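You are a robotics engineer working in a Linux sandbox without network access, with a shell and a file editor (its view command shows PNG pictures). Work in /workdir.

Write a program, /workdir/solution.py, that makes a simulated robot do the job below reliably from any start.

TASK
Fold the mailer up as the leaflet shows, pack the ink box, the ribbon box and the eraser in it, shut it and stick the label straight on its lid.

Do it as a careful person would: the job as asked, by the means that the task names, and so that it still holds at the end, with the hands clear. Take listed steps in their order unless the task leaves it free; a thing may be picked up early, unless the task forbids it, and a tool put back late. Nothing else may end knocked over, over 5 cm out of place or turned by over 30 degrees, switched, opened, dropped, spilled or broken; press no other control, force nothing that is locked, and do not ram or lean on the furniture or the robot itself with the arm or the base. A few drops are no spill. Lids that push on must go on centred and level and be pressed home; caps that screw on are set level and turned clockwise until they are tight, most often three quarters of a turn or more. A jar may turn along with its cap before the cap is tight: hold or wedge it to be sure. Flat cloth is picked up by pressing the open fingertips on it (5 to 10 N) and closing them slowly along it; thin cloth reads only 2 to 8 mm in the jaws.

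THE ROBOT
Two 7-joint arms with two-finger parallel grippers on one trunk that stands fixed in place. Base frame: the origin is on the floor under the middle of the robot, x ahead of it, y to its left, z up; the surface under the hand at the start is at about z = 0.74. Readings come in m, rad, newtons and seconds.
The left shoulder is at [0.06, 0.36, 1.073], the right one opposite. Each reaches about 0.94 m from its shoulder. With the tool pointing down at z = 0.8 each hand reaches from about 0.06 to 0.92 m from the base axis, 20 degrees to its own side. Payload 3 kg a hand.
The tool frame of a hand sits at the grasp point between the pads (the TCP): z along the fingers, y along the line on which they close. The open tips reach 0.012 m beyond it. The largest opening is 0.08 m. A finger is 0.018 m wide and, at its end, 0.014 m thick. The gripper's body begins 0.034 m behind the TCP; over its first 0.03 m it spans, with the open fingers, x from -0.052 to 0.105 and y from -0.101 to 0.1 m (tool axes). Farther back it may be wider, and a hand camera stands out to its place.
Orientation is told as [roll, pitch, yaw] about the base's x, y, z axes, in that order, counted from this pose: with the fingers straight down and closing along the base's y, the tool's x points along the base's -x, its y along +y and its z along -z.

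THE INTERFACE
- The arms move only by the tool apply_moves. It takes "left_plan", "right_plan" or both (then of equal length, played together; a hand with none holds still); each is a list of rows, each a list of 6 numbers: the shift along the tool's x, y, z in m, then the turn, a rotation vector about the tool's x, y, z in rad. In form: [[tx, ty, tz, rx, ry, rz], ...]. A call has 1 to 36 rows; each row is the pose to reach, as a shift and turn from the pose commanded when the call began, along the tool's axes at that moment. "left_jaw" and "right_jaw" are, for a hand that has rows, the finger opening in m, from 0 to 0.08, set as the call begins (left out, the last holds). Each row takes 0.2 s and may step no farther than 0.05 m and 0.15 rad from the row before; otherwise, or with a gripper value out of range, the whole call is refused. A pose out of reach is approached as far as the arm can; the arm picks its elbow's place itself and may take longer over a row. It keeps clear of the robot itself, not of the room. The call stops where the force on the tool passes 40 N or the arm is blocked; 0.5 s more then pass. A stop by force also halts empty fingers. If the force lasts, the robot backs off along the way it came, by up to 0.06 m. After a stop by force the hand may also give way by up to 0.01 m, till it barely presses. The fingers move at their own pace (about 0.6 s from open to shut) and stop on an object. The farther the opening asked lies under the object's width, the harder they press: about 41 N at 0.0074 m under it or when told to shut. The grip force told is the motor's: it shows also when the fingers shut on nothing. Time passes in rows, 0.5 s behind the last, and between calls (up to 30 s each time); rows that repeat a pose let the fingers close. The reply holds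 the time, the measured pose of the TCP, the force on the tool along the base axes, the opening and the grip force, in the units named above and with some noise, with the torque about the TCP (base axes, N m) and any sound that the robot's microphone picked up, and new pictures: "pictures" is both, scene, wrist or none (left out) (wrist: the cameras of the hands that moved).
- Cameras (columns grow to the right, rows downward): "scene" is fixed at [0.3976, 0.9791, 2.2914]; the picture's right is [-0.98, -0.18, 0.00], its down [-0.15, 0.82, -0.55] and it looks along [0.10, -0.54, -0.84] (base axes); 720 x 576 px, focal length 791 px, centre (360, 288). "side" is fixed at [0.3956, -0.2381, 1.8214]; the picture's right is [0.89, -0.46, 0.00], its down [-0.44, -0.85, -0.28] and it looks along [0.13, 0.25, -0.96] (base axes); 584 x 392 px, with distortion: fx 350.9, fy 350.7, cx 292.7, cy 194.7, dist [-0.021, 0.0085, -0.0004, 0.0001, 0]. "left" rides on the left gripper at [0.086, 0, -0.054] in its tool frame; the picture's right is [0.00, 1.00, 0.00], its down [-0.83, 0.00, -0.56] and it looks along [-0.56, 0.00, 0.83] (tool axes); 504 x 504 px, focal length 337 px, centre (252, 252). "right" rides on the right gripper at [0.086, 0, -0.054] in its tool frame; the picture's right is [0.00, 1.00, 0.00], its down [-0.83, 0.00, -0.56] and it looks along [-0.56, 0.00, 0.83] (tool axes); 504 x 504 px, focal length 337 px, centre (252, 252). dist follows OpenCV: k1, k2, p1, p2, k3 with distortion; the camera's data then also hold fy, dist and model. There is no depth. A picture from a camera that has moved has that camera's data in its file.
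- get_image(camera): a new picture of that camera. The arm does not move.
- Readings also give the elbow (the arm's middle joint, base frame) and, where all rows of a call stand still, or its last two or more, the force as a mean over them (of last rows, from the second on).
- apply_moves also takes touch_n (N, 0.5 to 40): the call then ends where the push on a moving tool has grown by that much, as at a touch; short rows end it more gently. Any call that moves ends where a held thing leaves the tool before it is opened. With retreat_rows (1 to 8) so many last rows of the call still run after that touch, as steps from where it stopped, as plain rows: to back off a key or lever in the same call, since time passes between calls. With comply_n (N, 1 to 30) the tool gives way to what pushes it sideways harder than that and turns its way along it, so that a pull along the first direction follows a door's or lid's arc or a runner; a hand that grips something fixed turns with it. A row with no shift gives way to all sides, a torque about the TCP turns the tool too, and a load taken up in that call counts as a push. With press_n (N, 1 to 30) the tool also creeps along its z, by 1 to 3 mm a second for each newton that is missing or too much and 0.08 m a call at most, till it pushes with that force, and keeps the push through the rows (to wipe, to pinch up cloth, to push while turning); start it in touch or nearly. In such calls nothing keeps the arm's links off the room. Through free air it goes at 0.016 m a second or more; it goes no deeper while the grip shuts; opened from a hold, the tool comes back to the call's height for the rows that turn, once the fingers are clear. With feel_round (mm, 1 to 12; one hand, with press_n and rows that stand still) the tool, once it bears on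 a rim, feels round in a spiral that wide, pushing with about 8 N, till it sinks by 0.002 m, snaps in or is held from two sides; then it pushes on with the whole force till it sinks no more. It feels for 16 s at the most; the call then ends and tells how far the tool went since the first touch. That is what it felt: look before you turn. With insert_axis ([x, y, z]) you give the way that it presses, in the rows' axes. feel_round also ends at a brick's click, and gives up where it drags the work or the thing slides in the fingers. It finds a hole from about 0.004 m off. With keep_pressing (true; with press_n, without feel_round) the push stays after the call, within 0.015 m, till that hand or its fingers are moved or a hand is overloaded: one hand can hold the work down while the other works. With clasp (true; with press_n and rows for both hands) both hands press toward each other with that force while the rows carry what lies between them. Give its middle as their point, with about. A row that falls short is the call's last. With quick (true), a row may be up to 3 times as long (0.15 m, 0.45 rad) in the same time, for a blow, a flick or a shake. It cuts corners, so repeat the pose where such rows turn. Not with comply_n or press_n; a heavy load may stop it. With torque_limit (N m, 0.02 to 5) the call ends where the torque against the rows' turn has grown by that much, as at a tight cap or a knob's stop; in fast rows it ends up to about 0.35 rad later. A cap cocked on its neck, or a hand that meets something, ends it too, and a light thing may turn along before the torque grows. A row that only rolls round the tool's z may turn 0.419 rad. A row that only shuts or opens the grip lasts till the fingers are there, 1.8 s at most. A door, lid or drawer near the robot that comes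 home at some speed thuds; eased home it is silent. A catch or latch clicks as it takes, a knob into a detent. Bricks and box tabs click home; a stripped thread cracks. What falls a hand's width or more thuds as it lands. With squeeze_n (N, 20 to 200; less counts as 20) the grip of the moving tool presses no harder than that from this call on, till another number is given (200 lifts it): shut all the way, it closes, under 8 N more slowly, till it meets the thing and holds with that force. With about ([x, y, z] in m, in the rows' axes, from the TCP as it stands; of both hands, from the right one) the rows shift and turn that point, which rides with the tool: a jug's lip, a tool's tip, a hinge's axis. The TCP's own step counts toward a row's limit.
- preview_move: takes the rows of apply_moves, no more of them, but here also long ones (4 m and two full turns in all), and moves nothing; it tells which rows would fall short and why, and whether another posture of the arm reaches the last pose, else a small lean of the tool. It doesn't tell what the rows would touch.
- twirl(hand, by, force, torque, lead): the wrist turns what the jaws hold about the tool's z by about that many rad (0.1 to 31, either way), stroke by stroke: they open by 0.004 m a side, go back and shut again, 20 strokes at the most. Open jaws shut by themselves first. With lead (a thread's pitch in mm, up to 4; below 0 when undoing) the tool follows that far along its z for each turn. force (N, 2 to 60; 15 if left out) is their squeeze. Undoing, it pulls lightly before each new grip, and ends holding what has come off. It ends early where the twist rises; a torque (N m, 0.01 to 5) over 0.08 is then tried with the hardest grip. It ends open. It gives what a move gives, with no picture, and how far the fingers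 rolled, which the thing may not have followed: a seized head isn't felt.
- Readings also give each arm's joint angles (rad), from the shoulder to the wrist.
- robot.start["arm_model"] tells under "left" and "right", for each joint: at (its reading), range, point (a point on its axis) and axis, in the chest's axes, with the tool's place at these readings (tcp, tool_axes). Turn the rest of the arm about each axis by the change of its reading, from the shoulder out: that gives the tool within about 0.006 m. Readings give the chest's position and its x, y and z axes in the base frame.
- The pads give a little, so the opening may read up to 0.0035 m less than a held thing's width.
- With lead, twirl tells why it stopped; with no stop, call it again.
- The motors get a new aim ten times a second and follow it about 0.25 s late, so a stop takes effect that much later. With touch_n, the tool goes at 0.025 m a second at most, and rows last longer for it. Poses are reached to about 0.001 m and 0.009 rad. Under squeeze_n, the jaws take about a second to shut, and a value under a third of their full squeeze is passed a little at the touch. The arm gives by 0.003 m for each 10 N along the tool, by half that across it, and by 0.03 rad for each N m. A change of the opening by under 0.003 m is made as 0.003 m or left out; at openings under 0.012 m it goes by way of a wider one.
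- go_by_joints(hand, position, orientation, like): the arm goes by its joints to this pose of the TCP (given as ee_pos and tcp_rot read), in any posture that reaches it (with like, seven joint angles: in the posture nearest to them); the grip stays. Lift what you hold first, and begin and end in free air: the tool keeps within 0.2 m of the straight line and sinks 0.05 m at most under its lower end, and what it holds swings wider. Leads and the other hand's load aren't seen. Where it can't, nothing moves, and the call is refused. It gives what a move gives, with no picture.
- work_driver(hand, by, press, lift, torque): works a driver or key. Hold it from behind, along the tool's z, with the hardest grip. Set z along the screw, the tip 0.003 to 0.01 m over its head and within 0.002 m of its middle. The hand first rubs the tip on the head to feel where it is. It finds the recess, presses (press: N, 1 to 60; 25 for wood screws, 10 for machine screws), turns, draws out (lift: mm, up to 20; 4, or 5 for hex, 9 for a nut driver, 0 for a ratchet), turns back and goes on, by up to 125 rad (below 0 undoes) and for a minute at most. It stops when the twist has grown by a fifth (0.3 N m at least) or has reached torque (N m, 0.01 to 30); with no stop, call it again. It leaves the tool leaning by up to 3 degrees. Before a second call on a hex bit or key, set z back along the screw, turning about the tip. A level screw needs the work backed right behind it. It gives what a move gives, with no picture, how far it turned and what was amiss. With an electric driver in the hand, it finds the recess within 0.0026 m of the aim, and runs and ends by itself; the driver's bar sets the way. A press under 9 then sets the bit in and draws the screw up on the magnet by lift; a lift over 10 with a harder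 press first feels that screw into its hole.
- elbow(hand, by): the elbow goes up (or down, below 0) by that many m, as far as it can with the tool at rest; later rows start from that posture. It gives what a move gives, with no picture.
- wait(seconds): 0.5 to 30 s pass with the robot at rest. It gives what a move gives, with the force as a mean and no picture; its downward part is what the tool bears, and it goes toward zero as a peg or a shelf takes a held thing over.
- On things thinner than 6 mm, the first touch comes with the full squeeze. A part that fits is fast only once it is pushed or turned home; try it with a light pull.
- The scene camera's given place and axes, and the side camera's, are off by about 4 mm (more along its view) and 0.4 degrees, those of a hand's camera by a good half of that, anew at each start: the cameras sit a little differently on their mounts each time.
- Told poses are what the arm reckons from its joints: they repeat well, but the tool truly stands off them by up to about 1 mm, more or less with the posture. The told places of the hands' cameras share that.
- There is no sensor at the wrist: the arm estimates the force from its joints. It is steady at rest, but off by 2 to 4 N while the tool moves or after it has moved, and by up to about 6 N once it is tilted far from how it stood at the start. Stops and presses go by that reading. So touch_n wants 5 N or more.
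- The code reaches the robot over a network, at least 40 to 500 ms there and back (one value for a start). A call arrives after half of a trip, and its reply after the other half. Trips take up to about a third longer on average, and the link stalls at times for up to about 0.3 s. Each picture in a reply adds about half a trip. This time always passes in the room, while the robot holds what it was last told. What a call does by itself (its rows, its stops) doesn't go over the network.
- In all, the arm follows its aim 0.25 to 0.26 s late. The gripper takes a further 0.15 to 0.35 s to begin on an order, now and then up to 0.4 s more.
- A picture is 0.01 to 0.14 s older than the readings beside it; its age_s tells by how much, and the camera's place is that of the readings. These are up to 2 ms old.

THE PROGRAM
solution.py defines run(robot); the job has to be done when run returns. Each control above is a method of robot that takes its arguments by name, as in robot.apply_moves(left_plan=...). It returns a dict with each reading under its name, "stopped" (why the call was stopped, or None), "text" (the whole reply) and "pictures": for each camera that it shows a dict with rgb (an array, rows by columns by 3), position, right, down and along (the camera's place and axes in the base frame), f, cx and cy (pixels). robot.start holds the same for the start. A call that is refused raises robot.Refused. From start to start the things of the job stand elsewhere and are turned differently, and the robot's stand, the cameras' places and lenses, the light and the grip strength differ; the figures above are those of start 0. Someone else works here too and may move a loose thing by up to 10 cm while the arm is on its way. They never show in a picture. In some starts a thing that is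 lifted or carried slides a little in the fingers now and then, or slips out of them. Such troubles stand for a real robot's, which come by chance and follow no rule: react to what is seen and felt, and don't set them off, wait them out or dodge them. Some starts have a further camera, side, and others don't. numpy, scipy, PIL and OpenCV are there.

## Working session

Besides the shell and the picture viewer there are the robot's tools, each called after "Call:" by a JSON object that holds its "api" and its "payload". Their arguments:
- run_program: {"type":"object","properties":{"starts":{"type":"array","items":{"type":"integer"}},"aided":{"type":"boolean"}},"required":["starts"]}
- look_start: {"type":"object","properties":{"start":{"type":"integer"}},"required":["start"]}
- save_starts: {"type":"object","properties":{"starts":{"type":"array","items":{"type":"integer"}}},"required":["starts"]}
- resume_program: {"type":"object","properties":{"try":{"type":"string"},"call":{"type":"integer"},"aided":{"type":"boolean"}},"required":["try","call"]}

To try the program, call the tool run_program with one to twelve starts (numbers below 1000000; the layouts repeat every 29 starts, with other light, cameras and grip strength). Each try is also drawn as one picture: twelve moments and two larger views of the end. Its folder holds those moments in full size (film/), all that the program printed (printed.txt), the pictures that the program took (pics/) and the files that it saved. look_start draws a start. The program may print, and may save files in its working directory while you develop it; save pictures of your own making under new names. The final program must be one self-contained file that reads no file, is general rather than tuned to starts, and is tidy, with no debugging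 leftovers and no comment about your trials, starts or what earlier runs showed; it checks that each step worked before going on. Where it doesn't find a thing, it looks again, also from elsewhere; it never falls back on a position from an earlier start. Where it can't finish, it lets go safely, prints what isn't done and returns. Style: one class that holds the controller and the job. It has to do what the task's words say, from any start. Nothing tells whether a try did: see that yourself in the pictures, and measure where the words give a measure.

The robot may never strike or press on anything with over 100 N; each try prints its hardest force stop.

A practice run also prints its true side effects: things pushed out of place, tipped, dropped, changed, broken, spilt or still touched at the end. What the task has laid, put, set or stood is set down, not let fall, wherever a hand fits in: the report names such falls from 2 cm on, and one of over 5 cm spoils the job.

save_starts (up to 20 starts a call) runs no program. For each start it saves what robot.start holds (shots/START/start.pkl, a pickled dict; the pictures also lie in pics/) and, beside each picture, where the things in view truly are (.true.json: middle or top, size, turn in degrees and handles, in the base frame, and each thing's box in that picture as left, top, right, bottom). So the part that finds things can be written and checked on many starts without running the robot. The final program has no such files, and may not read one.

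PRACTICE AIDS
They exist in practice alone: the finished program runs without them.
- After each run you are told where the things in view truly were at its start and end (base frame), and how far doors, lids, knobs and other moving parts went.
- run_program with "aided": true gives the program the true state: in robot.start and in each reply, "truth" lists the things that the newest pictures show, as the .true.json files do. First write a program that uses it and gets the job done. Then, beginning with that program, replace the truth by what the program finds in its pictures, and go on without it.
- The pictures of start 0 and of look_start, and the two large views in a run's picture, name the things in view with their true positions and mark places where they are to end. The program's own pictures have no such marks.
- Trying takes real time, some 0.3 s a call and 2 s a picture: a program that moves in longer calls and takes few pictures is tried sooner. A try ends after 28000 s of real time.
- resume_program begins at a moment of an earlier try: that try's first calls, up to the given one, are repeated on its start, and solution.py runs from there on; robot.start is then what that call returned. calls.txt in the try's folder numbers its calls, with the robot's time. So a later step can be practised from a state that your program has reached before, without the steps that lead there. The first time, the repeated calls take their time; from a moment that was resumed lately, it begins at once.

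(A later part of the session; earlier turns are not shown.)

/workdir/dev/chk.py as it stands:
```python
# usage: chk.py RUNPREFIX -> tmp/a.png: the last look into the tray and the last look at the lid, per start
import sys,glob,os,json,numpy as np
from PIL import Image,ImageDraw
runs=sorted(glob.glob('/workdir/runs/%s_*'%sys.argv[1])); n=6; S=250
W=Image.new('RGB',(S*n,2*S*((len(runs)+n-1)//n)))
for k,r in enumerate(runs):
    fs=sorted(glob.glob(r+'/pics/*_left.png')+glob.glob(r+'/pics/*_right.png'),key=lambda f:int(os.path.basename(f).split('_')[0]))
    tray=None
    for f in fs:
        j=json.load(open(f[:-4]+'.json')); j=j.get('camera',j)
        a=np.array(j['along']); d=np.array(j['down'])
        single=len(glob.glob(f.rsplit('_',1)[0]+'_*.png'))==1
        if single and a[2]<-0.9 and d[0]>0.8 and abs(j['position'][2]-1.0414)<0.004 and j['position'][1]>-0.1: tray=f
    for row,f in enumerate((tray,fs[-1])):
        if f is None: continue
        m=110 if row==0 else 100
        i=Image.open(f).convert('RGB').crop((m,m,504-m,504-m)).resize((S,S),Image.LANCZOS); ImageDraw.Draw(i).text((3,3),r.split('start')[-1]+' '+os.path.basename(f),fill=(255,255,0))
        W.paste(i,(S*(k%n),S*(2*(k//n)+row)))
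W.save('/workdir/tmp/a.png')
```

```bash
cd /workdir; python3 dev/chk.py 166; cmp solution.py dev/final_165.py && echo same; wc -l solution.py; ls runs | tail -30
```

```text
same
1789 solution.py
163_start391
163_start393
163_start398
164_start380
164_start384
164_start398
165_start400
165_start402
165_start403
165_start404
165_start405
165_start406
165_start407
165_start408
165_start409
165_start419
165_start422
165_start427
166_start410
166_start411
166_start412
166_start414
166_start415
166_start416
166_start417
166_start418
166_start420
166_start421
166_start423
166_start442
```

View /workdir/tmp/a.png

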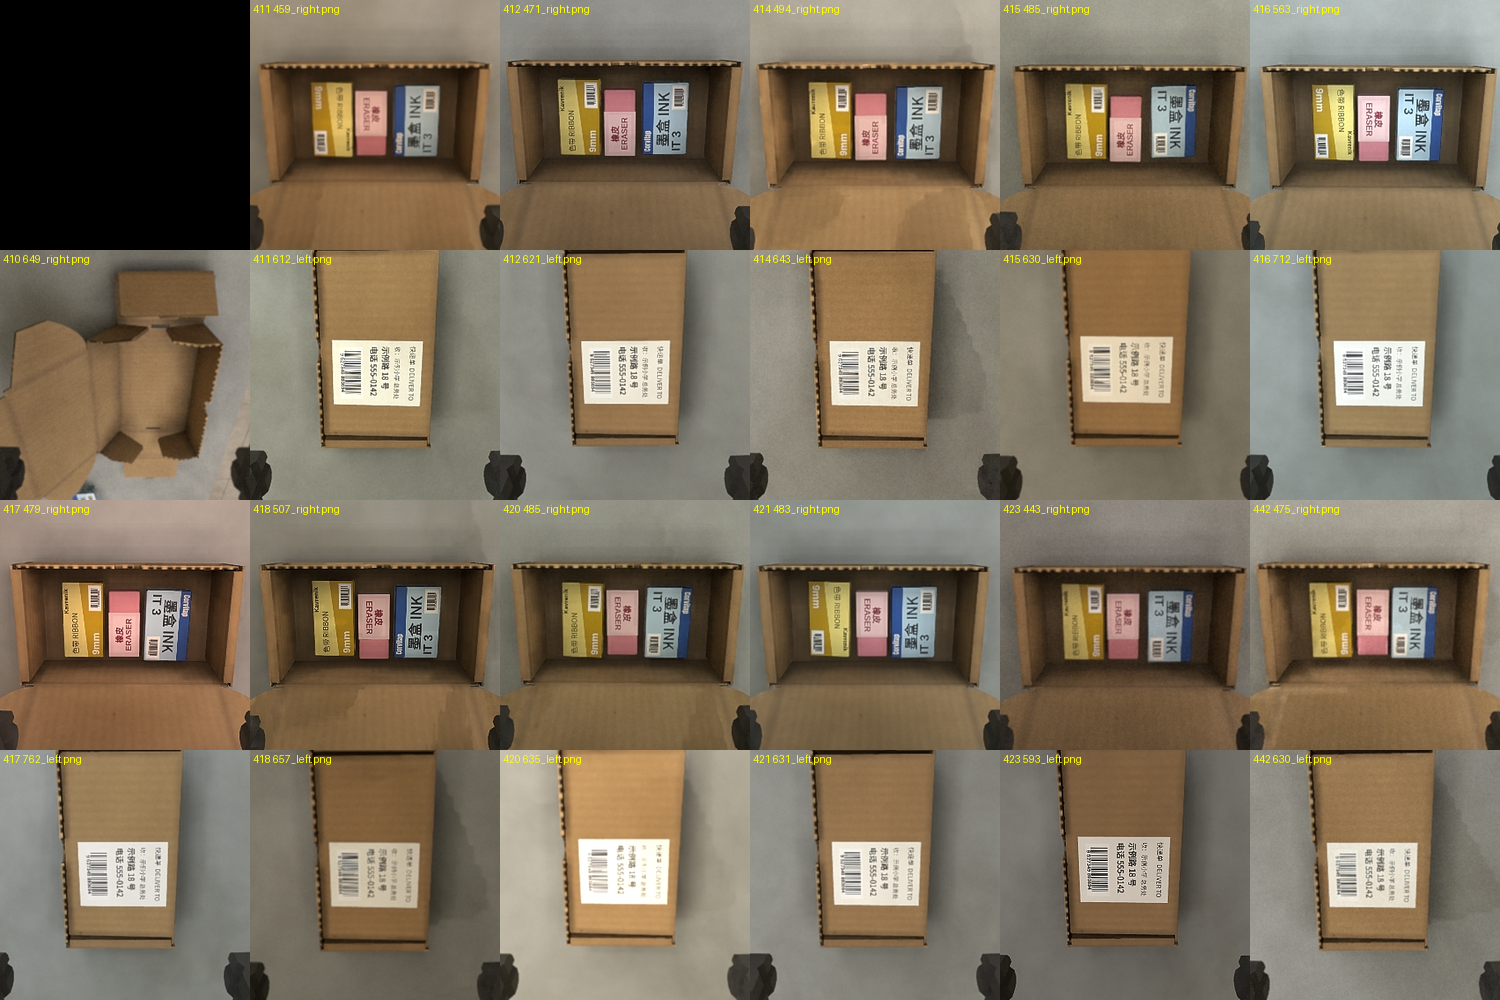

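```bash
cd /workdir; cat runs/166_start410/printed.txt; ls runs/166_start410; tail -60 runs/166_start410/calls.txt | cut -c1-220
```

```text
trouble: a pose is out of reach
trouble: a pose is out of reach
trouble: a pose is out of reach
trouble: a pose is out of reach
trouble: a pose is out of reach
trouble: a pose is out of reach
trouble: a pose is out of reach
trouble: a pose is out of reach
trouble: a pose is out of reach
trouble: a pose is out of reach
trouble: a pose is out of reach
trouble: a pose is out of reach
trouble: a pose is out of reach
not done: roll sides, pack items, shut lid, stick label
calls.txt
film
film.png
pics
printed.txt
solution.py
554 1216.3 s apply_moves
555 1218.1 s apply_moves
556 1219.9 s apply_moves
557 1222.1 s apply_moves
558 1224.3 s apply_moves
559 1226.1 s apply_moves
560 1227.6 s apply_moves
561 1229.4 s apply_moves
562 1231.0 s apply_moves
563 1232.9 s apply_moves
564 1234.3 s apply_moves
565 1236.1 s apply_moves
566 1237.4 s apply_moves
567 1239.0 s apply_moves
568 1240.4 s apply_moves
569 1243.6 s apply_moves
570 1246.0 s apply_moves
571 1247.8 s apply_moves
572 1253.0 s apply_moves
573 1254.2 s apply_moves
574 1257.1 s apply_moves
575 1260.3 s apply_moves
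576 1261.5 s apply_moves
577 1263.4 s apply_moves
578 1267.5 s apply_moves
579 1269.2 s go_by_joints
580 1270.6 s apply_moves
581 1271.8 s apply_moves
582 1273.1 s apply_moves
583 1274.3 s apply_moves
584 1276.2 s apply_moves
585 1277.5 s apply_moves
586 1278.5 s apply_moves
587 1280.2 s apply_moves
588 1283.9 s apply_moves
589 1285.6 s apply_moves
590 1287.2 s apply_moves
591 1288.9 s go_by_joints
592 1290.9 s apply_moves
593 1292.8 s apply_moves
594 1295.4 s apply_moves
595 1297.5 s apply_moves
596 1299.3 s apply_moves
597 1302.1 s apply_moves
598 1303.9 s apply_moves
599 1307.5 s apply_moves
600 1309.8 s apply_moves
601 1310.7 s apply_moves
602 1313.3 s apply_moves
603 1314.3 s apply_moves
604 1315.9 s apply_moves
605 1318.1 s apply_moves
606 1319.8 s apply_moves
607 1321.5 s apply_moves
608 1322.5 s apply_moves
609 1323.5 s apply_moves
610 1325.7 s apply_moves
611 1326.7 s apply_moves
612 1328.5 s apply_moves
613 1329.5 s apply_moves
```

```bash
cd /workdir; cat src/b_motion.py
```

```text
    # ---------------------------------------------------------------- moving

    def measured(self, name):
        turn = Rotation.from_euler('xyz', self.reading[name + '_tcp_rot']).as_matrix() @ hand(180)
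        return pose(1000 * np.array(self.reading[name + '_ee_pos']), turn, (0, 0, -TIP))

    def rows(self, name, poses):
        """The poses as rows of apply_moves."""
        shift = pose([0, 0, -TIP])
        start = np.linalg.inv(self.aim[name] @ shift)
        steps = [start @ target @ shift for target in poses]
        return [[*(step[:3, 3] / 1000).tolist(), *Rotation.from_matrix(step[:3, :3]).as_rotvec().tolist()]
                for step in steps]

    def subdivide(self, paths, step, turn):
        """Paths of equal length whose rows are at most `step` mm and `turn` degrees apart."""
        legs = max(len(path) for path in paths.values())
        paths = {name: [self.aim[name], *path, *[path[-1]] * (legs - len(path))] for name, path in paths.items()}
        result = {name: [] for name in paths}
        for leg in range(legs):
            ends = {name: (path[leg], path[leg + 1]) for name, path in paths.items()}
            turns = {name: Rotation.from_matrix(a[:3, :3].T @ b[:3, :3]) for name, (a, b) in ends.items()}
            count = max(max(np.linalg.norm(b[:3, 3] - a[:3, 3]) / step, np.degrees(turns[name].magnitude()) / turn)
                        for name, (a, b) in ends.items())
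            count = int(np.ceil(count - 1e-6))
            for name, (a, b) in ends.items():
                for part in np.arange(1, count + 1) / count:
                    result[name].append(pose(a[:3, 3] + part * (b[:3, 3] - a[:3, 3]),
                                             a[:3, :3] @ (turns[name] ** part).as_matrix()))
        return result

    def move(self, paths, step=30, turn=7, rest=1, jaw=None, patient=True, **options):
        """Takes the hands through their poses. Returns whether a touch that was asked for ended it.
        Card that slips under a finger gives a jolt that stops both arms; after one such stop they go on."""
        paths = {name: path + [paths[name][-1]] * (rest + (not path))
                 for name, path in self.subdivide(paths, step, turn).items()}
        orders = {}
        for name in paths:
            if jaw not in (None, self.jaw.get(name)):
                self.jaw[name], orders[name + '_jaw'] = jaw, jaw / 1000
        while any(paths.values()):
            plans = {name: self.rows(name, path[:22]) for name, path in paths.items()}
            count = len(next(iter(plans.values())))
            self.reading = self.robot.apply_moves(**{name + '_plan': rows for name, rows in plans.items()},
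                                                  **orders, **options)
            stop = self.reading['stopped']
            self.clicks += 'click' in self.reading['text']
            if not stop and 'out of reach' not in self.reading['text']:
                orders = {}
                self.aim.update({name: path[count - 1] for name, path in paths.items()})
                paths = {name: path[count:] for name, path in paths.items()}
                continue
            before, self.aim = self.aim, {name: self.measured(name) for name in HANDS}
            if orders:
                self.jaw.update(dict.fromkeys(paths))
            if not stop:
                raise RuntimeError('a pose is out of reach')
            if 'as was asked' in stop:
                return True
            if 'left the tool' not in stop:
                if not patient or max(np.linalg.norm(self.reading[name + '_wrist_force']) for name in HANDS) > 25:
                    raise RuntimeError(stop)
                patient = False
            for name in before.keys() - paths.keys():
                if np.linalg.norm((before[name] - self.aim[name])[:3, 3]) > 2:
                    self.move({name: [before[name]]}, step=3, patient=False)
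            row = re.search(r'row (\d+)', stop)
            count = max(int(row.group(1)) - 2, 0) if row else count - 1
            return self.move({name: path[count:] for name, path in paths.items()}, step, turn, 4, jaw, patient,
                             **options)
        return False

    def settle(self, targets, **options):
        """Moves through free air and takes up what the hands stand off their aim."""
        self.move({name: [target] for name, target in targets.items()}, step=20, rest=2, **options)
        self.aim.update({name: self.measured(name) for name in targets})

    @staticmethod
    def twist(name, target):
        """The hand's heading, counted outward from straight ahead, in the range that its wrist can turn through."""
        side = np.cross(target[:3, 1], [0, 0, -1])
        return wrap(-SIGN[name] * np.degrees(np.arctan2(side[1], side[0])) - 125) + 125

    @staticmethod
    def wrist_room(name, target):
        """How much nearer to the shoulder the wrist could come in this pose."""
        offset = apply(target, (0, 0, -WRIST)) - SHOULDER[name]
        along = offset @ target[:3, 2]
        return np.hypot(along, np.sqrt(offset @ offset - along ** 2) - 88) - 211

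    def roomy(self, name, target):
        """The pose, shifted ahead as far as it takes to keep the wrist off the shoulder."""
        while self.wrist_room(name, target) < 8:
            target = pose([2, 0, 0]) @ target
        return target

    def glide(self, name, path, step=40, **options):
        """Moves a hand through free air, swerving from the path where that passes too near the shoulder."""
        cramped = [self.aim[name]] * int(self.wrist_room(name, self.aim[name]) < 0)
        way = [self.roomy(name, row) for row in cramped + self.subdivide({name: path}, step, 8)[name]]
        self.move({name: way or [self.aim[name]]}, step=1.2 * step, turn=8.1, **options)

    def travel(self, name, target, height=110, jaw=None):
        """Goes up, out to its own side, along while it turns the way round that the wrist allows, in and down.
        An arm that has wound itself up on the way is unwound high above the table."""
        start, sign, via = self.aim[name], SIGN[name], []
        twists = self.twist(name, start), self.twist(name, target)
        if np.linalg.norm((target - start)[:2, 3]) > 25 or np.ptp(twists) > 20:
            first, last = (at_least(end, height) for end in (start, target))
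            out, back = (pose([0, -sign * max(sign * (end - self.aim[PARTNER[name]])[1, 3] + 280, 0), 0]) @ end
                         for end in (first, last))
            halfway = [pose((out + back)[:3, 3] / 2, hand(-sign * np.mean(twists)))] * int(np.ptp(twists) > 140)
            aloft = pose([530, -sign * max(380, -sign * back[1, 3]), TABLE + 340], back[:3, :3])
            upright = back[2, 2] < -cos(32)
            try:
                self.glide(name, [first, out, *halfway, back], rest=0, jaw=jaw)
                wound = upright and (np.abs(self.reading[name + '_joint angles'])[[2, 4]] > (1.3, 2)).any()
                if wound:
                    self.glide(name, [at_least(back, 340), aloft], rest=0)
            except RuntimeError as trouble:
                lowest = 60 if 'at its end' in self.reading['text'] else 115
                wound = 'out of reach' in str(trouble) and self.aim[name][2, 3] > TABLE + lowest
                if not wound:
                    raise
            if wound:
                self.straighten(name, aloft)
                self.glide(name, [at_least(back, 340), back], rest=0)
            elif upright:
                self.straighten(name)
            via = [last]
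        self.glide(name, [*via, target], step=30, rest=2, jaw=jaw)
        self.aim[name] = self.measured(name)

    def in_turn(self, middle):
        """The hands in the order in which they can part: first the one that is farthest across the `middle` (y)."""
        return sorted(HANDS, key=lambda name: SIGN[name] * (middle - self.aim[name][1, 3]))

    def withdraw(self, name):
        side = -SIGN[name]
        self.travel(name, pose([480, side * (380 + max(side * self.base[1, 3], 0)), 1040], hand(180)), height=200)

    def straighten(self, name, goal=None):
        """Brings the elbow up and a little outward, away from the other arm. The hand stays or ends at `goal`."""
        target, joints = self.aim[name] if goal is None else goal, np.array(self.reading[name + '_joint angles'])
        x, y = (apply(target, (0, 0, -WRIST)) - SHOULDER[name])[:2]
        bearing = SIGN[name] * np.arctan2(y, x)
        like = np.array([bearing - 0.2, joints[1], 0.2, joints[3], 0, max(joints[5], 0.5),
                         np.radians(self.twist(name, target) - 180) + bearing])
        if goal is None and abs(joints[2] - like[2]) < 0.25:
            return
        angles = Rotation.from_matrix(target[:3, :3] @ hand(180).T).as_euler('xyz')
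        try:
            self.reading = self.robot.go_by_joints(hand=name, position=(apply(target, (0, 0, -TIP)) / 1000).tolist(),
                                                   orientation=angles.tolist(), like=like.tolist())
        except self.robot.Refused:
            return
        self.aim[name] = self.measured(name)

    def recover(self, trouble):
        """After a step has failed: sets down what is carried, lets go and lifts both hands, last the one that holds
        the work down."""
        print('trouble:', trouble)
        self.aim = {name: self.measured(name) for name in HANDS}
        for name in sorted(HANDS, key=lambda name: self.reading[name + '_wrist_force'][2]):
            try:
                if self.reading[name + '_opening'] > 0.02 and self.jaw.get(name) == 0:
                    self.move({name: [raised(self.aim[name], TABLE + 5 - self.aim[name][2, 3])]}, step=5, touch_n=6)
                if self.aim[name][2, 3] < TABLE + 150:
                    self.let_go(name, 20)
            except RuntimeError as further:
                print('trouble:', further)

    def viewpoint(self, target, turn, distance):
        """The pose from which the hand's camera looks at `target`."""
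        return pose(target, turn, CAMERA + distance * CAMERA_AXIS)
```

```bash
cd /workdir; cat src/e_fold.py
```

```text
    # ---------------------------------------------------------------- working on the mailer
    # The steps are written for the right hand as the main one; they are mirrored when the left hand leads.

    def lead(self, name):
        self.main, self.other = name, PARTNER[name]

    def placed(self, local):
        """The world pose for one given in the mailer's frame."""
        sign = SIGN[self.main]
        return self.base @ np.diag([sign, 1, 1, 1]) @ local @ np.diag([1, sign, 1, 1])

    def local(self, target):
        sign = SIGN[self.main]
        return np.diag([sign, 1, 1, 1]) @ np.linalg.inv(self.base) @ target @ np.diag([1, sign, 1, 1])

    def tip(self, name):
        return self.local(self.measured(name))[:3, 3]

    def force(self, name):
        force = self.reading.get(name + '_mean force', self.reading[name + '_wrist_force'])
        return self.base[:3, :3].T @ force * (SIGN[self.main], 1, 1)

    def go(self, name, *path, **options):
        """Moves one hand through poses in the mailer's frame."""
        return self.move({name: [self.placed(target) for target in path]}, **options)

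    def fly(self, name, *path, **options):
        """The same through free air, where the hand may swerve."""
        self.glide(name, [self.placed(target) for target in path], step=30, **options)

    def approach(self, name, target, height=110, jaw=None):
        self.travel(name, self.placed(target), height, jaw)

    def nudge(self, name, shift, **options):
        return self.go(name, pose(shift) @ self.local(self.aim[name]), **options)

    def lift(self, name, height):
        """Eases off what the hand presses on and goes up."""
        above = self.roomy(name, raised(self.measured(name), height))
        try:
            self.move({name: [raised(self.measured(name), 3)]}, step=4, rest=0)
        except RuntimeError as trouble:
            print('lifting on after:', trouble)
        self.settle({name: above})

    def feel(self, name, direction, force, first, stiffness, limit):
        """Creeps in a direction until the hand pushes with `force`. Returns the force that the hand then feels."""
        before, gone, step = self.force(name), 0, first
        while gone <= limit:
            self.nudge(name, step * np.array(direction), step=1.5, rest=3)
            gone += step
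            felt = self.force(name) - before
            push = -felt @ direction
            if push > 0.8 * force:
                return felt
            step = (force - push) / stiffness if push > 2 else np.clip(force / stiffness, 2, 4)
        raise RuntimeError('nothing was felt where the card should be')

    def hold_down(self, name, force):
        """Presses the card below the fingertips onto the table and stays."""
        x, y, z = self.feel(name, (0, 0, -1), force, first=8, stiffness=2, limit=25)
        self.nudge(name, (x / 5, y / 5, (z - force) / 2 - np.hypot(x, y) / 4), step=3, rest=2)

    def hold_flap(self, name, lean=3):
        """Holds the blank down by the flat side flap on the hand's own side."""
        sign = 1 if name == self.main else -1
        self.approach(name, pose([178 * sign, 0, 10], hand(90 - 90 * sign, lean)), jaw=70)
        self.hold_down(name, 21)

    def bite(self, name, at, direction, reach, force):
        """Sets the back of a finger, posed by at(distance from the hinge, height), against the edge of a flat panel.
        Returns the height just over the table and the distance that keeps up the push."""
        self.go(name, *[at(reach - 14, height) for height in (16, 10, 7, 5.5, 4.6, 3.9, 3.2, 2.6, 2, 1.4)], rest=2)
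        floor = self.tip(name)[2] - CARD + 0.9
        self.go(name, at(reach - 10, 7), at(reach + 7, 7), at(reach + 7, floor + 2), at(reach + 6, floor + 0.8),
                at(reach + 4, floor + 0.3), step=6, rest=2)
        floor += np.clip(floor + 0.3 - self.tip(name)[2], -0.8, 0.8)
        self.go(name, at(reach + 3, floor), rest=2)
        self.feel(name, direction, force, first=3, stiffness=3, limit=12)
        return floor, reach - (self.local(self.aim[name]) - at(reach, floor))[:3, 3] @ direction

    def watch(self):
        """Views of the mailer from both sides."""
        for name in self.in_turn(self.base[1, 3]):
            self.travel(name, self.base @ self.viewpoint((40 * SIGN[name], 40, 30), hand(90 - 90 * SIGN[name]), 340),
                        height=190, jaw=80)
        return self.look()

    def inspect(self, expected, loose=(), rivals=None):
        """Looks at the mailer and measures its place and its `expected` and `loose` hinges. The expected hinges may
        also be folded less, down to flat, or else stand as in one of the `rivals`. Returns the worst shortfall."""
        hinges, earlier = [*loose, *expected], {hinge: self.angle[hinge] for hinge in loose}
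        rivals = rivals or [{hinge: guess} for hinge, angle in expected.items() for guess in np.linspace(0, angle, 8)]
        for attempt in range(3):
            self.angle.update(expected)
            views = self.watch()
            if attempt:
                self.base = climb(lambda place: self.overlap(views, place, {}), self.base, (20, 8, 3))
            self.fit(views, hinges, windows=(16, 16, 10, 10))
            for rival in rivals:
                doubt = 0.3 * sum(abs(angle - expected[hinge]) for hinge, angle in rival.items())
                for state in (rival, {**earlier, **rival}):
                    if self.overlap(views, self.base, state) - doubt > self.overlap(views, self.base, {}):
                        self.angle.update(state)
            agreement = self.fit(views, hinges, windows=(10, 10, 6, 6, 4, 4, 4))
            self.mark('inspect %.2f ' % agreement + ' '.join('%s=%.0f' % (ab(h), self.angle[h]) for h in hinges) + ' |')
            if agreement > 0.6 - 0.1 * attempt:
                return max([angle - self.angle[hinge] for hinge, angle in expected.items()], default=0)
        raise RuntimeError('the mailer does not look as it should')

    def calibrate(self):
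        """Finds how the cameras sit on the hands, from views of the flat blank from several sides."""
        views = []
        for name in HANDS:
            self.lead(name)
            self.withdraw(self.other)
            for target, turn in (((0, 40, 0), hand(-165)), ((250, 40, 0), hand(-90, -20))):
                self.approach(name, self.viewpoint(target, turn, 330), jaw=80)
                views += self.look([name])
        views += self.watch()
        return self.fit(views, calibrate=True, windows=(12, 12, 8, 8, 6, 6, 4, 4, 4, 4)) > 0.5

    def fold_front(self):
        """Lifts the front wall by its edge and creases it well beyond upright."""
        self.lead('right')

        def edge(distance, height):
            return pose([55, -51.5 - distance, height], hand(0), (0, -16, 0))

        def face(distance, height, lean=0):
            return pose([55, -51.5 - distance, height], hand(-90, lean), (-9, 0, 0))

        self.approach('right', pose([150, -140, 90], hand(0)), jaw=4)
        self.approach('left', pose([-20, 60, 100], hand(90, 25)), jaw=80)
        self.go('left', pose([-20, 21, 13], hand(90, 25)))
        self.hold_down('left', 21)
        floor = 0.8
        if self.angle['front'] < 9:
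            self.go('right', edge(63, 30))
            floor, radius = self.bite('right', edge, (0, 1, 0), 56, 8)
            self.go('right', *[edge(*polar(radius, angle) + (0, floor)) for angle in range(4, 37, 4)], rest=0)
            self.go('right', *[edge(distance, floor + radius * sin(36)) for distance in (56, 70)], step=4)
        self.go('right', face(75, 30), face(62, floor + 2))
        arc = [face(54 * cos(angle), floor + max(2, 54 * sin(angle) - 9), np.interp(angle, [25, 65], [0, 15]))
               for angle in range(10, 66, 5)]
        self.go('right', *arc, step=6)
        arc = [face(*polar(np.interp(angle, [70, 100, 140], [46, 38, 28]), angle, 1.5) + (0, 1.5), 20)
               for angle in range(72, 140, 6)]
        self.go('right', *arc, step=10, rest=2)
        self.go('right', *arc[::-2], face(60, 90, 10))
        self.lift('left', 100)

    def raise_back(self):
        """Lifts the lid by the tuck flap's edge until lid and back wall stay off the table."""
        self.lead('right')

        def edge(distance, height):
            return pose([-25, 51.5 + distance, height], hand(-90), (9, 0, 0))

        def about_lid(angle, radius):
            return edge(*polar(radius, angle) + (56.8, floor))

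        def beneath(angle, radius, drop):
            return edge(radius * cos(angle), max(3, radius * sin(angle) - drop))

        self.approach(self.other, pose([-100, 240, 130], hand(-90)), jaw=0)
        self.approach(self.main, pose([22, -15, 100], hand(-90)), jaw=80)
        self.go(self.main, pose([22, -15, 14], hand(-90)))
        self.hold_down(self.main, 20)
        self.go(self.other, edge(213, 100), edge(213, 60))
        if self.angle['lid'] + self.angle['back'] < 5:
            floor, radius = self.bite(self.other, edge, (0, -1, 0), 206.5, 6)
            radius -= 56.8
            self.go(self.other, *[about_lid(angle, radius - angle / 40)
                                  for angle in (1, 2, 3, *range(4, 37, 2))], rest=0)
            self.go(self.other, *[about_lid(angle, radius + (36 - angle) / 3) for angle in range(34, 5, -3)],
                    edge(215, 12), step=20)
        self.go(self.other, edge(213, 6), edge(211, 3), edge(206, 3), step=3)
        self.go(self.other, *[beneath(angle, np.interp(angle, [15, 30, 55], [205, 206.5, 208]), 17.5)
                              for angle in (5, 6, 8, 10, 12, 14, 16, 18, 21, 24, 27, 30, 35, 40, 45, 50, 55)])
        self.go(self.other, *[beneath(angle, 210, 22) for angle in range(55, 24, -5)], edge(215, 60),
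                pose([-70, 0, 20]) @ edge(215, 60))
        self.lift(self.main, 90)

    def fold_back(self):
        """Swings the lid over the base, which creases the back wall."""
        self.raise_back()

        def finger(distance, height, azimuth=-45):
            return pose([-40, 51.5 + distance, height], hand(azimuth), (9, 14, 0))

        self.hold_flap(self.main, 12)
        self.go(self.other, finger(215, 50, -90), finger(212, 25, -90))
        self.go(self.other, *[finger(*polar(207, angle) - (0, 32), np.interp(angle, [35, 70], [-90, -45]))
                              for angle in range(18, 81, 5)])
        arc = [finger(*polar(174, angle, 1.5) + (0, 1.5)) for angle in (85, 92, 100, 110, 120, 130, 138, 145, 152, 157)]
        self.go(self.other, *arc, step=15, rest=2)
        self.go(self.other, *arc[::-2], finger(*polar(174, 70)), finger(*polar(174, 60)), finger(120, 230))
        self.lift(self.main, 90)
        self.angle['lid'] = 18

    def crease_front(self):
        """Presses the front wall almost flat on the base, so that it will stand upright by itself."""
        self.lead('right')

        def face(angle):
            distance, height = polar(46, angle, 1.5)
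            return pose([-30, -51.5 - distance, 1.5 + height], hand(-90, np.interp(angle, [45, 125], [-10, 5])),
                        (-9, 0, 0))

        above = pose([-30, -105, 100], hand(-90, -10))
        self.approach(self.other, above, height=190, jaw=0)
        self.hold_flap(self.main)
        self.go(self.other, above, *map(face, range(45, 141, 5)), step=10, rest=2)
        for angle in (148, 154, 158, 161, 164, 167):
            self.go(self.other, face(angle), step=2, rest=2)
            if self.tip(self.other)[2] < 24.3 or np.linalg.norm(self.force(self.other)) > 30:
                break
        self.go(self.other, *map(face, range(150, 59, -10)), above)
        self.lift(self.main, 90)
        self.angle.update({'front': 86, 'left front ear': -20, 'right front ear': -20})

    def fold_ears(self, side):
        """Creases both ears of one side inward while the other hand holds the opposite side flap down."""
        if self.angle['front'] < 78 and max(self.angle[f'{name} front ear'] for name in HANDS) < 20:
            self.crease_front()
        self.lead(side)
        sweep = (0, 15, 30, 45, 60, 75, 90, 105, 120, 135, 145)

        def back_ear(angle):
            turn = (rot('x', np.interp(angle, [0, 90], [0, 5])) @ rot('y', np.interp(angle, [15, 60, 90], [30, 10, 0]))
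                    @ hand(-min(angle, 90)))
            x, y = polar(np.interp(angle, [0, 90, 145], [24, 27, 28]), angle, 1.5)
            start = max(78, 60 + 40 * cos(self.angle['back']))
            return pose([90 + x, np.interp(angle, [0, 30, 90, 135], [start, 62, 60, 61]) - y,
                         np.interp(angle, [0, 45, 90, 120], [28, 30, 25, 21])], turn, (-9, -25, 0))

        def front_ear(angle, lean=0):
            azimuth = np.interp(angle, [30, 90], [-135, -90])
            x, y = polar(np.interp(angle, [0, 90, 145], [30, 32, 36]), angle, 1.5 + 9 * abs(sin(angle - azimuth)))
            return pose([90 + x, y - 54, 20], rot('x', -lean) @ hand(azimuth), (0, -35, 0))

        self.approach(self.main, pose([200, 90, 200], hand(-20, 10)), height=190, jaw=50)
        self.hold_flap(self.other)
        self.go(self.main, *[pose(shift) @ back_ear(0) for shift in ((70, 0, 60), (40, 0, 8), (15, 0, 2), (0, 0, 0))])
        self.go(self.main, *map(back_ear, sweep), step=8, rest=2)
        self.go(self.main, back_ear(120), pose([10, -10, 10]) @ back_ear(105),
                pose([90, -5, 90], hand(-90, 8)), step=15)
        self.go(self.main, *[pose([0, -12 - 45 * cos(self.angle['front']), rise]) @ front_ear(-15, rise / 10)
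                             for rise in (70, 15, 0)], jaw=70)
        self.go(self.main, *map(front_ear, (-15, *sweep)), step=8, rest=2)
        self.go(self.main, front_ear(120), pose([10, 0, 10]) @ front_ear(90),
                pose([15, 0, 70]) @ front_ear(90), step=15)
        self.lift(self.other, 90)

    def pinch_front(self, name, y, z, jaw, press, ahead=0):
        """Comes down astride the front wall at the hand's own end, pinches it upright, slides it `ahead` and presses it
        onto the table. The hand leans outward only at the bottom, so that the wrist stays on its own side."""
        sign = 1 if name == self.main else -1

        def over(y, z, lean=0):
            return pose([66 * sign, y, z], hand(90 - 90 * sign, lean))

        self.approach(name, over(y, 110), height=195, jaw=jaw)
        if self.go(name, over(y, z + 38), step=15, rest=0) or self.go(name, over(y, z), step=5, touch_n=8):
            raise RuntimeError('the mailer is not where it was seen')
        self.go(name, over(-51.5, z, 8), jaw=0, step=3, rest=5)
        if not 0.8 < 1000 * self.reading[name + '_opening'] < 4.5:
            raise RuntimeError('the front wall was not caught')
        self.base = pose([ahead, 0, 0]) @ self.base
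        self.go(name, over(-51.5, z, 8), over(-51.5, z - press, 8), step=2, rest=2)

    def fold_inner(self):
        """Lifts the inner wall by its edge and folds it back onto the outer wall."""
        def edge(distance, height, y=-22):
            return pose([153.7 + distance, y, height], hand(-90), (0, 16, 0))

        self.fly(self.main, edge(64, 80), edge(64, 30), jaw=4)
        floor, radius = self.bite(self.main, edge, (-1, 0, 0), 56.3, 8)
        self.go(self.main, *[edge(*polar(radius, angle) + (0, floor)) for angle in range(3, 52, 3)],
                *[edge(*polar(radius + (51 - angle) / 4, angle) + (0, floor)) for angle in range(48, 11, -4)],
                edge(66, 10), edge(62, 3))
        self.go(self.main, *[edge(54 * cos(angle), max(3, floor + 54 * sin(angle) - 9))
                             for angle in range(10, 71, 5)], step=6)
        self.go(self.main, *[edge(*polar(np.interp(angle, [70, 120], [42, 48]), angle, 3) + (-1.5, 5),
                                  np.interp(angle, [80, 130], [-22, 0])) for angle in range(76, 173, 6)], rest=2)
        self.go(self.main, *[pose([x, 0, z], hand(-90)) for x, z in ((135, 32), (158, 52), (180, 62), (182, 80))])

    @staticmethod
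    def astride(x, z, roll, at=(0, 0, 0), lean=-12):
        """A pose with the jaws across the side wall, rolled outward."""
        return pose([x, -15, z], rot('y', roll) @ hand(-90, lean), at)

    def lift_outer(self):
        """Raises the outer wall by the inner one, far enough for it to stay off the table."""
        def pinched(angle):
            roll = np.interp(angle, [10, 70], [0, 14])
            return self.astride(*polar(63.8, angle) + polar(20.5, 90 + roll) + (93.3, 1.5), -roll)

        self.go(self.main, *[self.astride(160, z, 0) for z in (80, 79, 78, 60, 35, 25, 22)], jaw=40)
        self.go(self.main, self.astride(157, 22, 0), jaw=0, rest=4)
        self.go(self.main, *map(pinched, range(4, 77, 4)))
        self.go(self.main, self.astride(113, 83, -14, (0, -10, 0)), jaw=20, rest=3)
        self.go(self.main, self.astride(140, 84, 0, (0, -25, 0)), jaw=80, step=8)

    def push_outer(self):
        """Pushes the outer wall upright with one finger, brings the other one down behind the inner wall, and ends with
        the palm over the ridge."""
        def pad(x, z, roll, gap=80, lean=-12):
            return self.astride(x, z, roll, (0, -gap / 2, 0), lean)

        upright = polar(49, 88) + (93.3, 1.5)
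        self.go(self.main, pad(160, 70, 20), pad(160, 40, 35), pad(150, 23, 35), jaw=80, step=12)
        self.go(self.main, *[pad(*polar(49, angle) + (93.3, 1.5), 35) for angle in range(28, 90, 4)])
        for gap in (70, 63, 56, 50):
            self.go(self.main, pad(*upright, 36, gap), jaw=gap, step=1.5, rest=2)
        self.go(self.main, pad(95, 44, 30, 46, -6), pad(95, 30, 26, 46, -6), pad(94, 21, 24, 46, -6), jaw=46,
                step=5, rest=3)

    def palm(self, *path, **options):
        """Moves the main hand's palm over the ridge; each step is (x, z, roll)."""
        self.go(self.main, *[self.astride(*step, (0, 0, -47), -6) for step in path], step=1.5, turn=2, **options)

    def steady_back(self):
        """The main hand keeps the mailer down while the other one goes round and pushes the back wall upright."""
        self.palm((92, 66, 24), (91, 62, 23), rest=2)
        self.go(self.other, pose([-66, -51.5, 24], hand(180, 8)), jaw=30, rest=4)
        self.go(self.other, pose([-66, -50, 40], hand(180)), pose([-66, -47, 63], hand(180)))
        self.fly(self.other, pose([-66, -47, 75], hand(180)), pose([-120, -50, 90], hand(180)),
                 pose([-230, 0, 130], hand(170, 8)), pose([-230, 140, 130], hand(120, 15)),
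                 pose([-85, 160, 85], hand(90, 35)), pose([-85, 115, 46], hand(90, 35)), jaw=80, rest=0)
        self.go(self.other, pose([-85, 62, 46], hand(90, 35)), step=6, rest=2)

    def press_ridge(self, x):
        """Presses on the ridge till the tab clicks into its slot or binds. At the first side the other hand drives the
        back wall on meanwhile, as a slanting ear would jam."""
        for z, y in ((60, 59.5), (57, 57), (55, 54.5), (53, 53), (51, 53), (49.5, 53)):
            if self.clicks or self.force(self.main)[2] > 29:
                break
            self.palm((x, z, 0), rest=3)
            if self.main == 'right' and not self.clicks:
                self.go(self.other, pose([-85, y, 46], hand(90, 35)), step=1.5, rest=2)

    def latch(self, x):
        """With the ridge flipped over at x, draws the inner wall in and presses its tab into the base's slot. Too tight
        a pinch binds the wall and too loose a one misses the slot, so the pinch is adjusted till the tab clicks."""
        self.clicks, pinch = 0, 8.5
        self.palm((x - 4, 61, 0), jaw=24, rest=3)
        self.palm((x - 1, 64, 0), jaw=16, rest=3)
        for attempt in range(5):
            for gap in (12.5, pinch):
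                self.palm((x, 66, 0), jaw=gap, rest=3)
            if not self.holds(self.main, 9):
                raise RuntimeError('the side wall did not fold over the ears')
            tight = self.reading[self.main + '_grasp_force'] > 12
            pinch = min(pinch + 0.5, 9.5) if tight else max(pinch - 0.5, 8)
            if attempt > 1 or not tight:
                self.press_ridge(x)
                self.mark('click' if self.clicks else 'NO CLICK')
                if self.clicks:
                    break
                self.palm((x, 64, 0), rest=2)
        self.palm((x, 58, 0), jaw=30, rest=4)
        self.palm((x, 54, 0), rest=2)

    def tip_lid_back(self):
        """The other hand bends the lid backward, out of the wrists' way."""
        def finger(angle):
            y, z = polar(125, 90 - angle, -16)
            return pose([-60, 53 + y, 58 + z], hand(180))

        self.fly(self.other, pose([-85, 115, 46], hand(90, 35)), pose([-85, 160, 85], hand(90, 35)),
                 pose([-220, 140, 190], hand(130, 15)), pose([-200, -15, 190], hand(180)),
                 pose([-60, -15, 190], hand(180)), jaw=0)
        self.go(self.other, *map(finger, range(-10, 71, 10)))
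        self.fly(self.other, *map(finger, range(60, -1, -20)), pose([-160, 0, 190], hand(180)))

    def fold_side(self, side):
        """Rolls a side flap over the ears and latches it, from as far as it has come."""
        self.lead(side)
        outer, ridge, inner = (self.angle[f'{side} {part}'] for part in ('outer', 'ridge', 'inner'))
        tightest = self.placed(pose([225, -22, 43], hand(-90)))
        self.approach(side, pose([215, -22, 110], hand(-90)), height=190, jaw=4)
        self.pinch_front(self.other, -51.5 - 25 * cos(self.angle['front']), 24, jaw=70, press=6,
                         ahead=(self.roomy(side, tightest) - tightest)[0, 3])
        if outer < 20 and ridge + inner < 60:
            self.fold_inner()
        if outer < 20 or outer + ridge + inner < 100:
            self.lift_outer()
        self.push_outer()
        if side == 'right':
            self.steady_back()
            self.palm((85, 61.5, 21), (79, 60, 10), (72, 57, 0), (67, 54, 0), (68, 54, 0), rest=2)
            self.latch(72)
            self.base = self.base @ pose([self.tip(side)[0] - 90, 0, 0])
            self.tip_lid_back()
            self.angle.update({'front': 91.5, 'back': 90, 'lid': -28})
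        else:
            self.palm((92, 66, 24), (91, 61, 22), (87, 60, 10), (84, 57, 0), (82, 54, 0), rest=2)
            self.latch(90)
            self.let_go(self.other, 40)
        self.lift(side, 80)

    def side_latched(self, side):
        walls = [f'{side} {part}' for part in ('outer', 'ridge', 'inner')]
        latched = dict(zip(walls, (90, 88, 92)))
        sprung = [(0, 0, 0), (0, 0, 25), (0, 0, 80), (35, 0, 76), (50, 0, 76), (55, 25, 76), (55, 50, 76)]
        if self.inspect(latched, ['lid', 'tuck'], [dict(zip(walls, angles)) for angles in sprung]) > 20:
            self.fit(self.look(), ['front', 'back', 'lid'] * (side == 'right'))
            return False
        self.angle.update({**latched, 'front': 91.5, 'back': 90, f'{side} front ear': 90, f'{side} back ear': 90})
        return True
```

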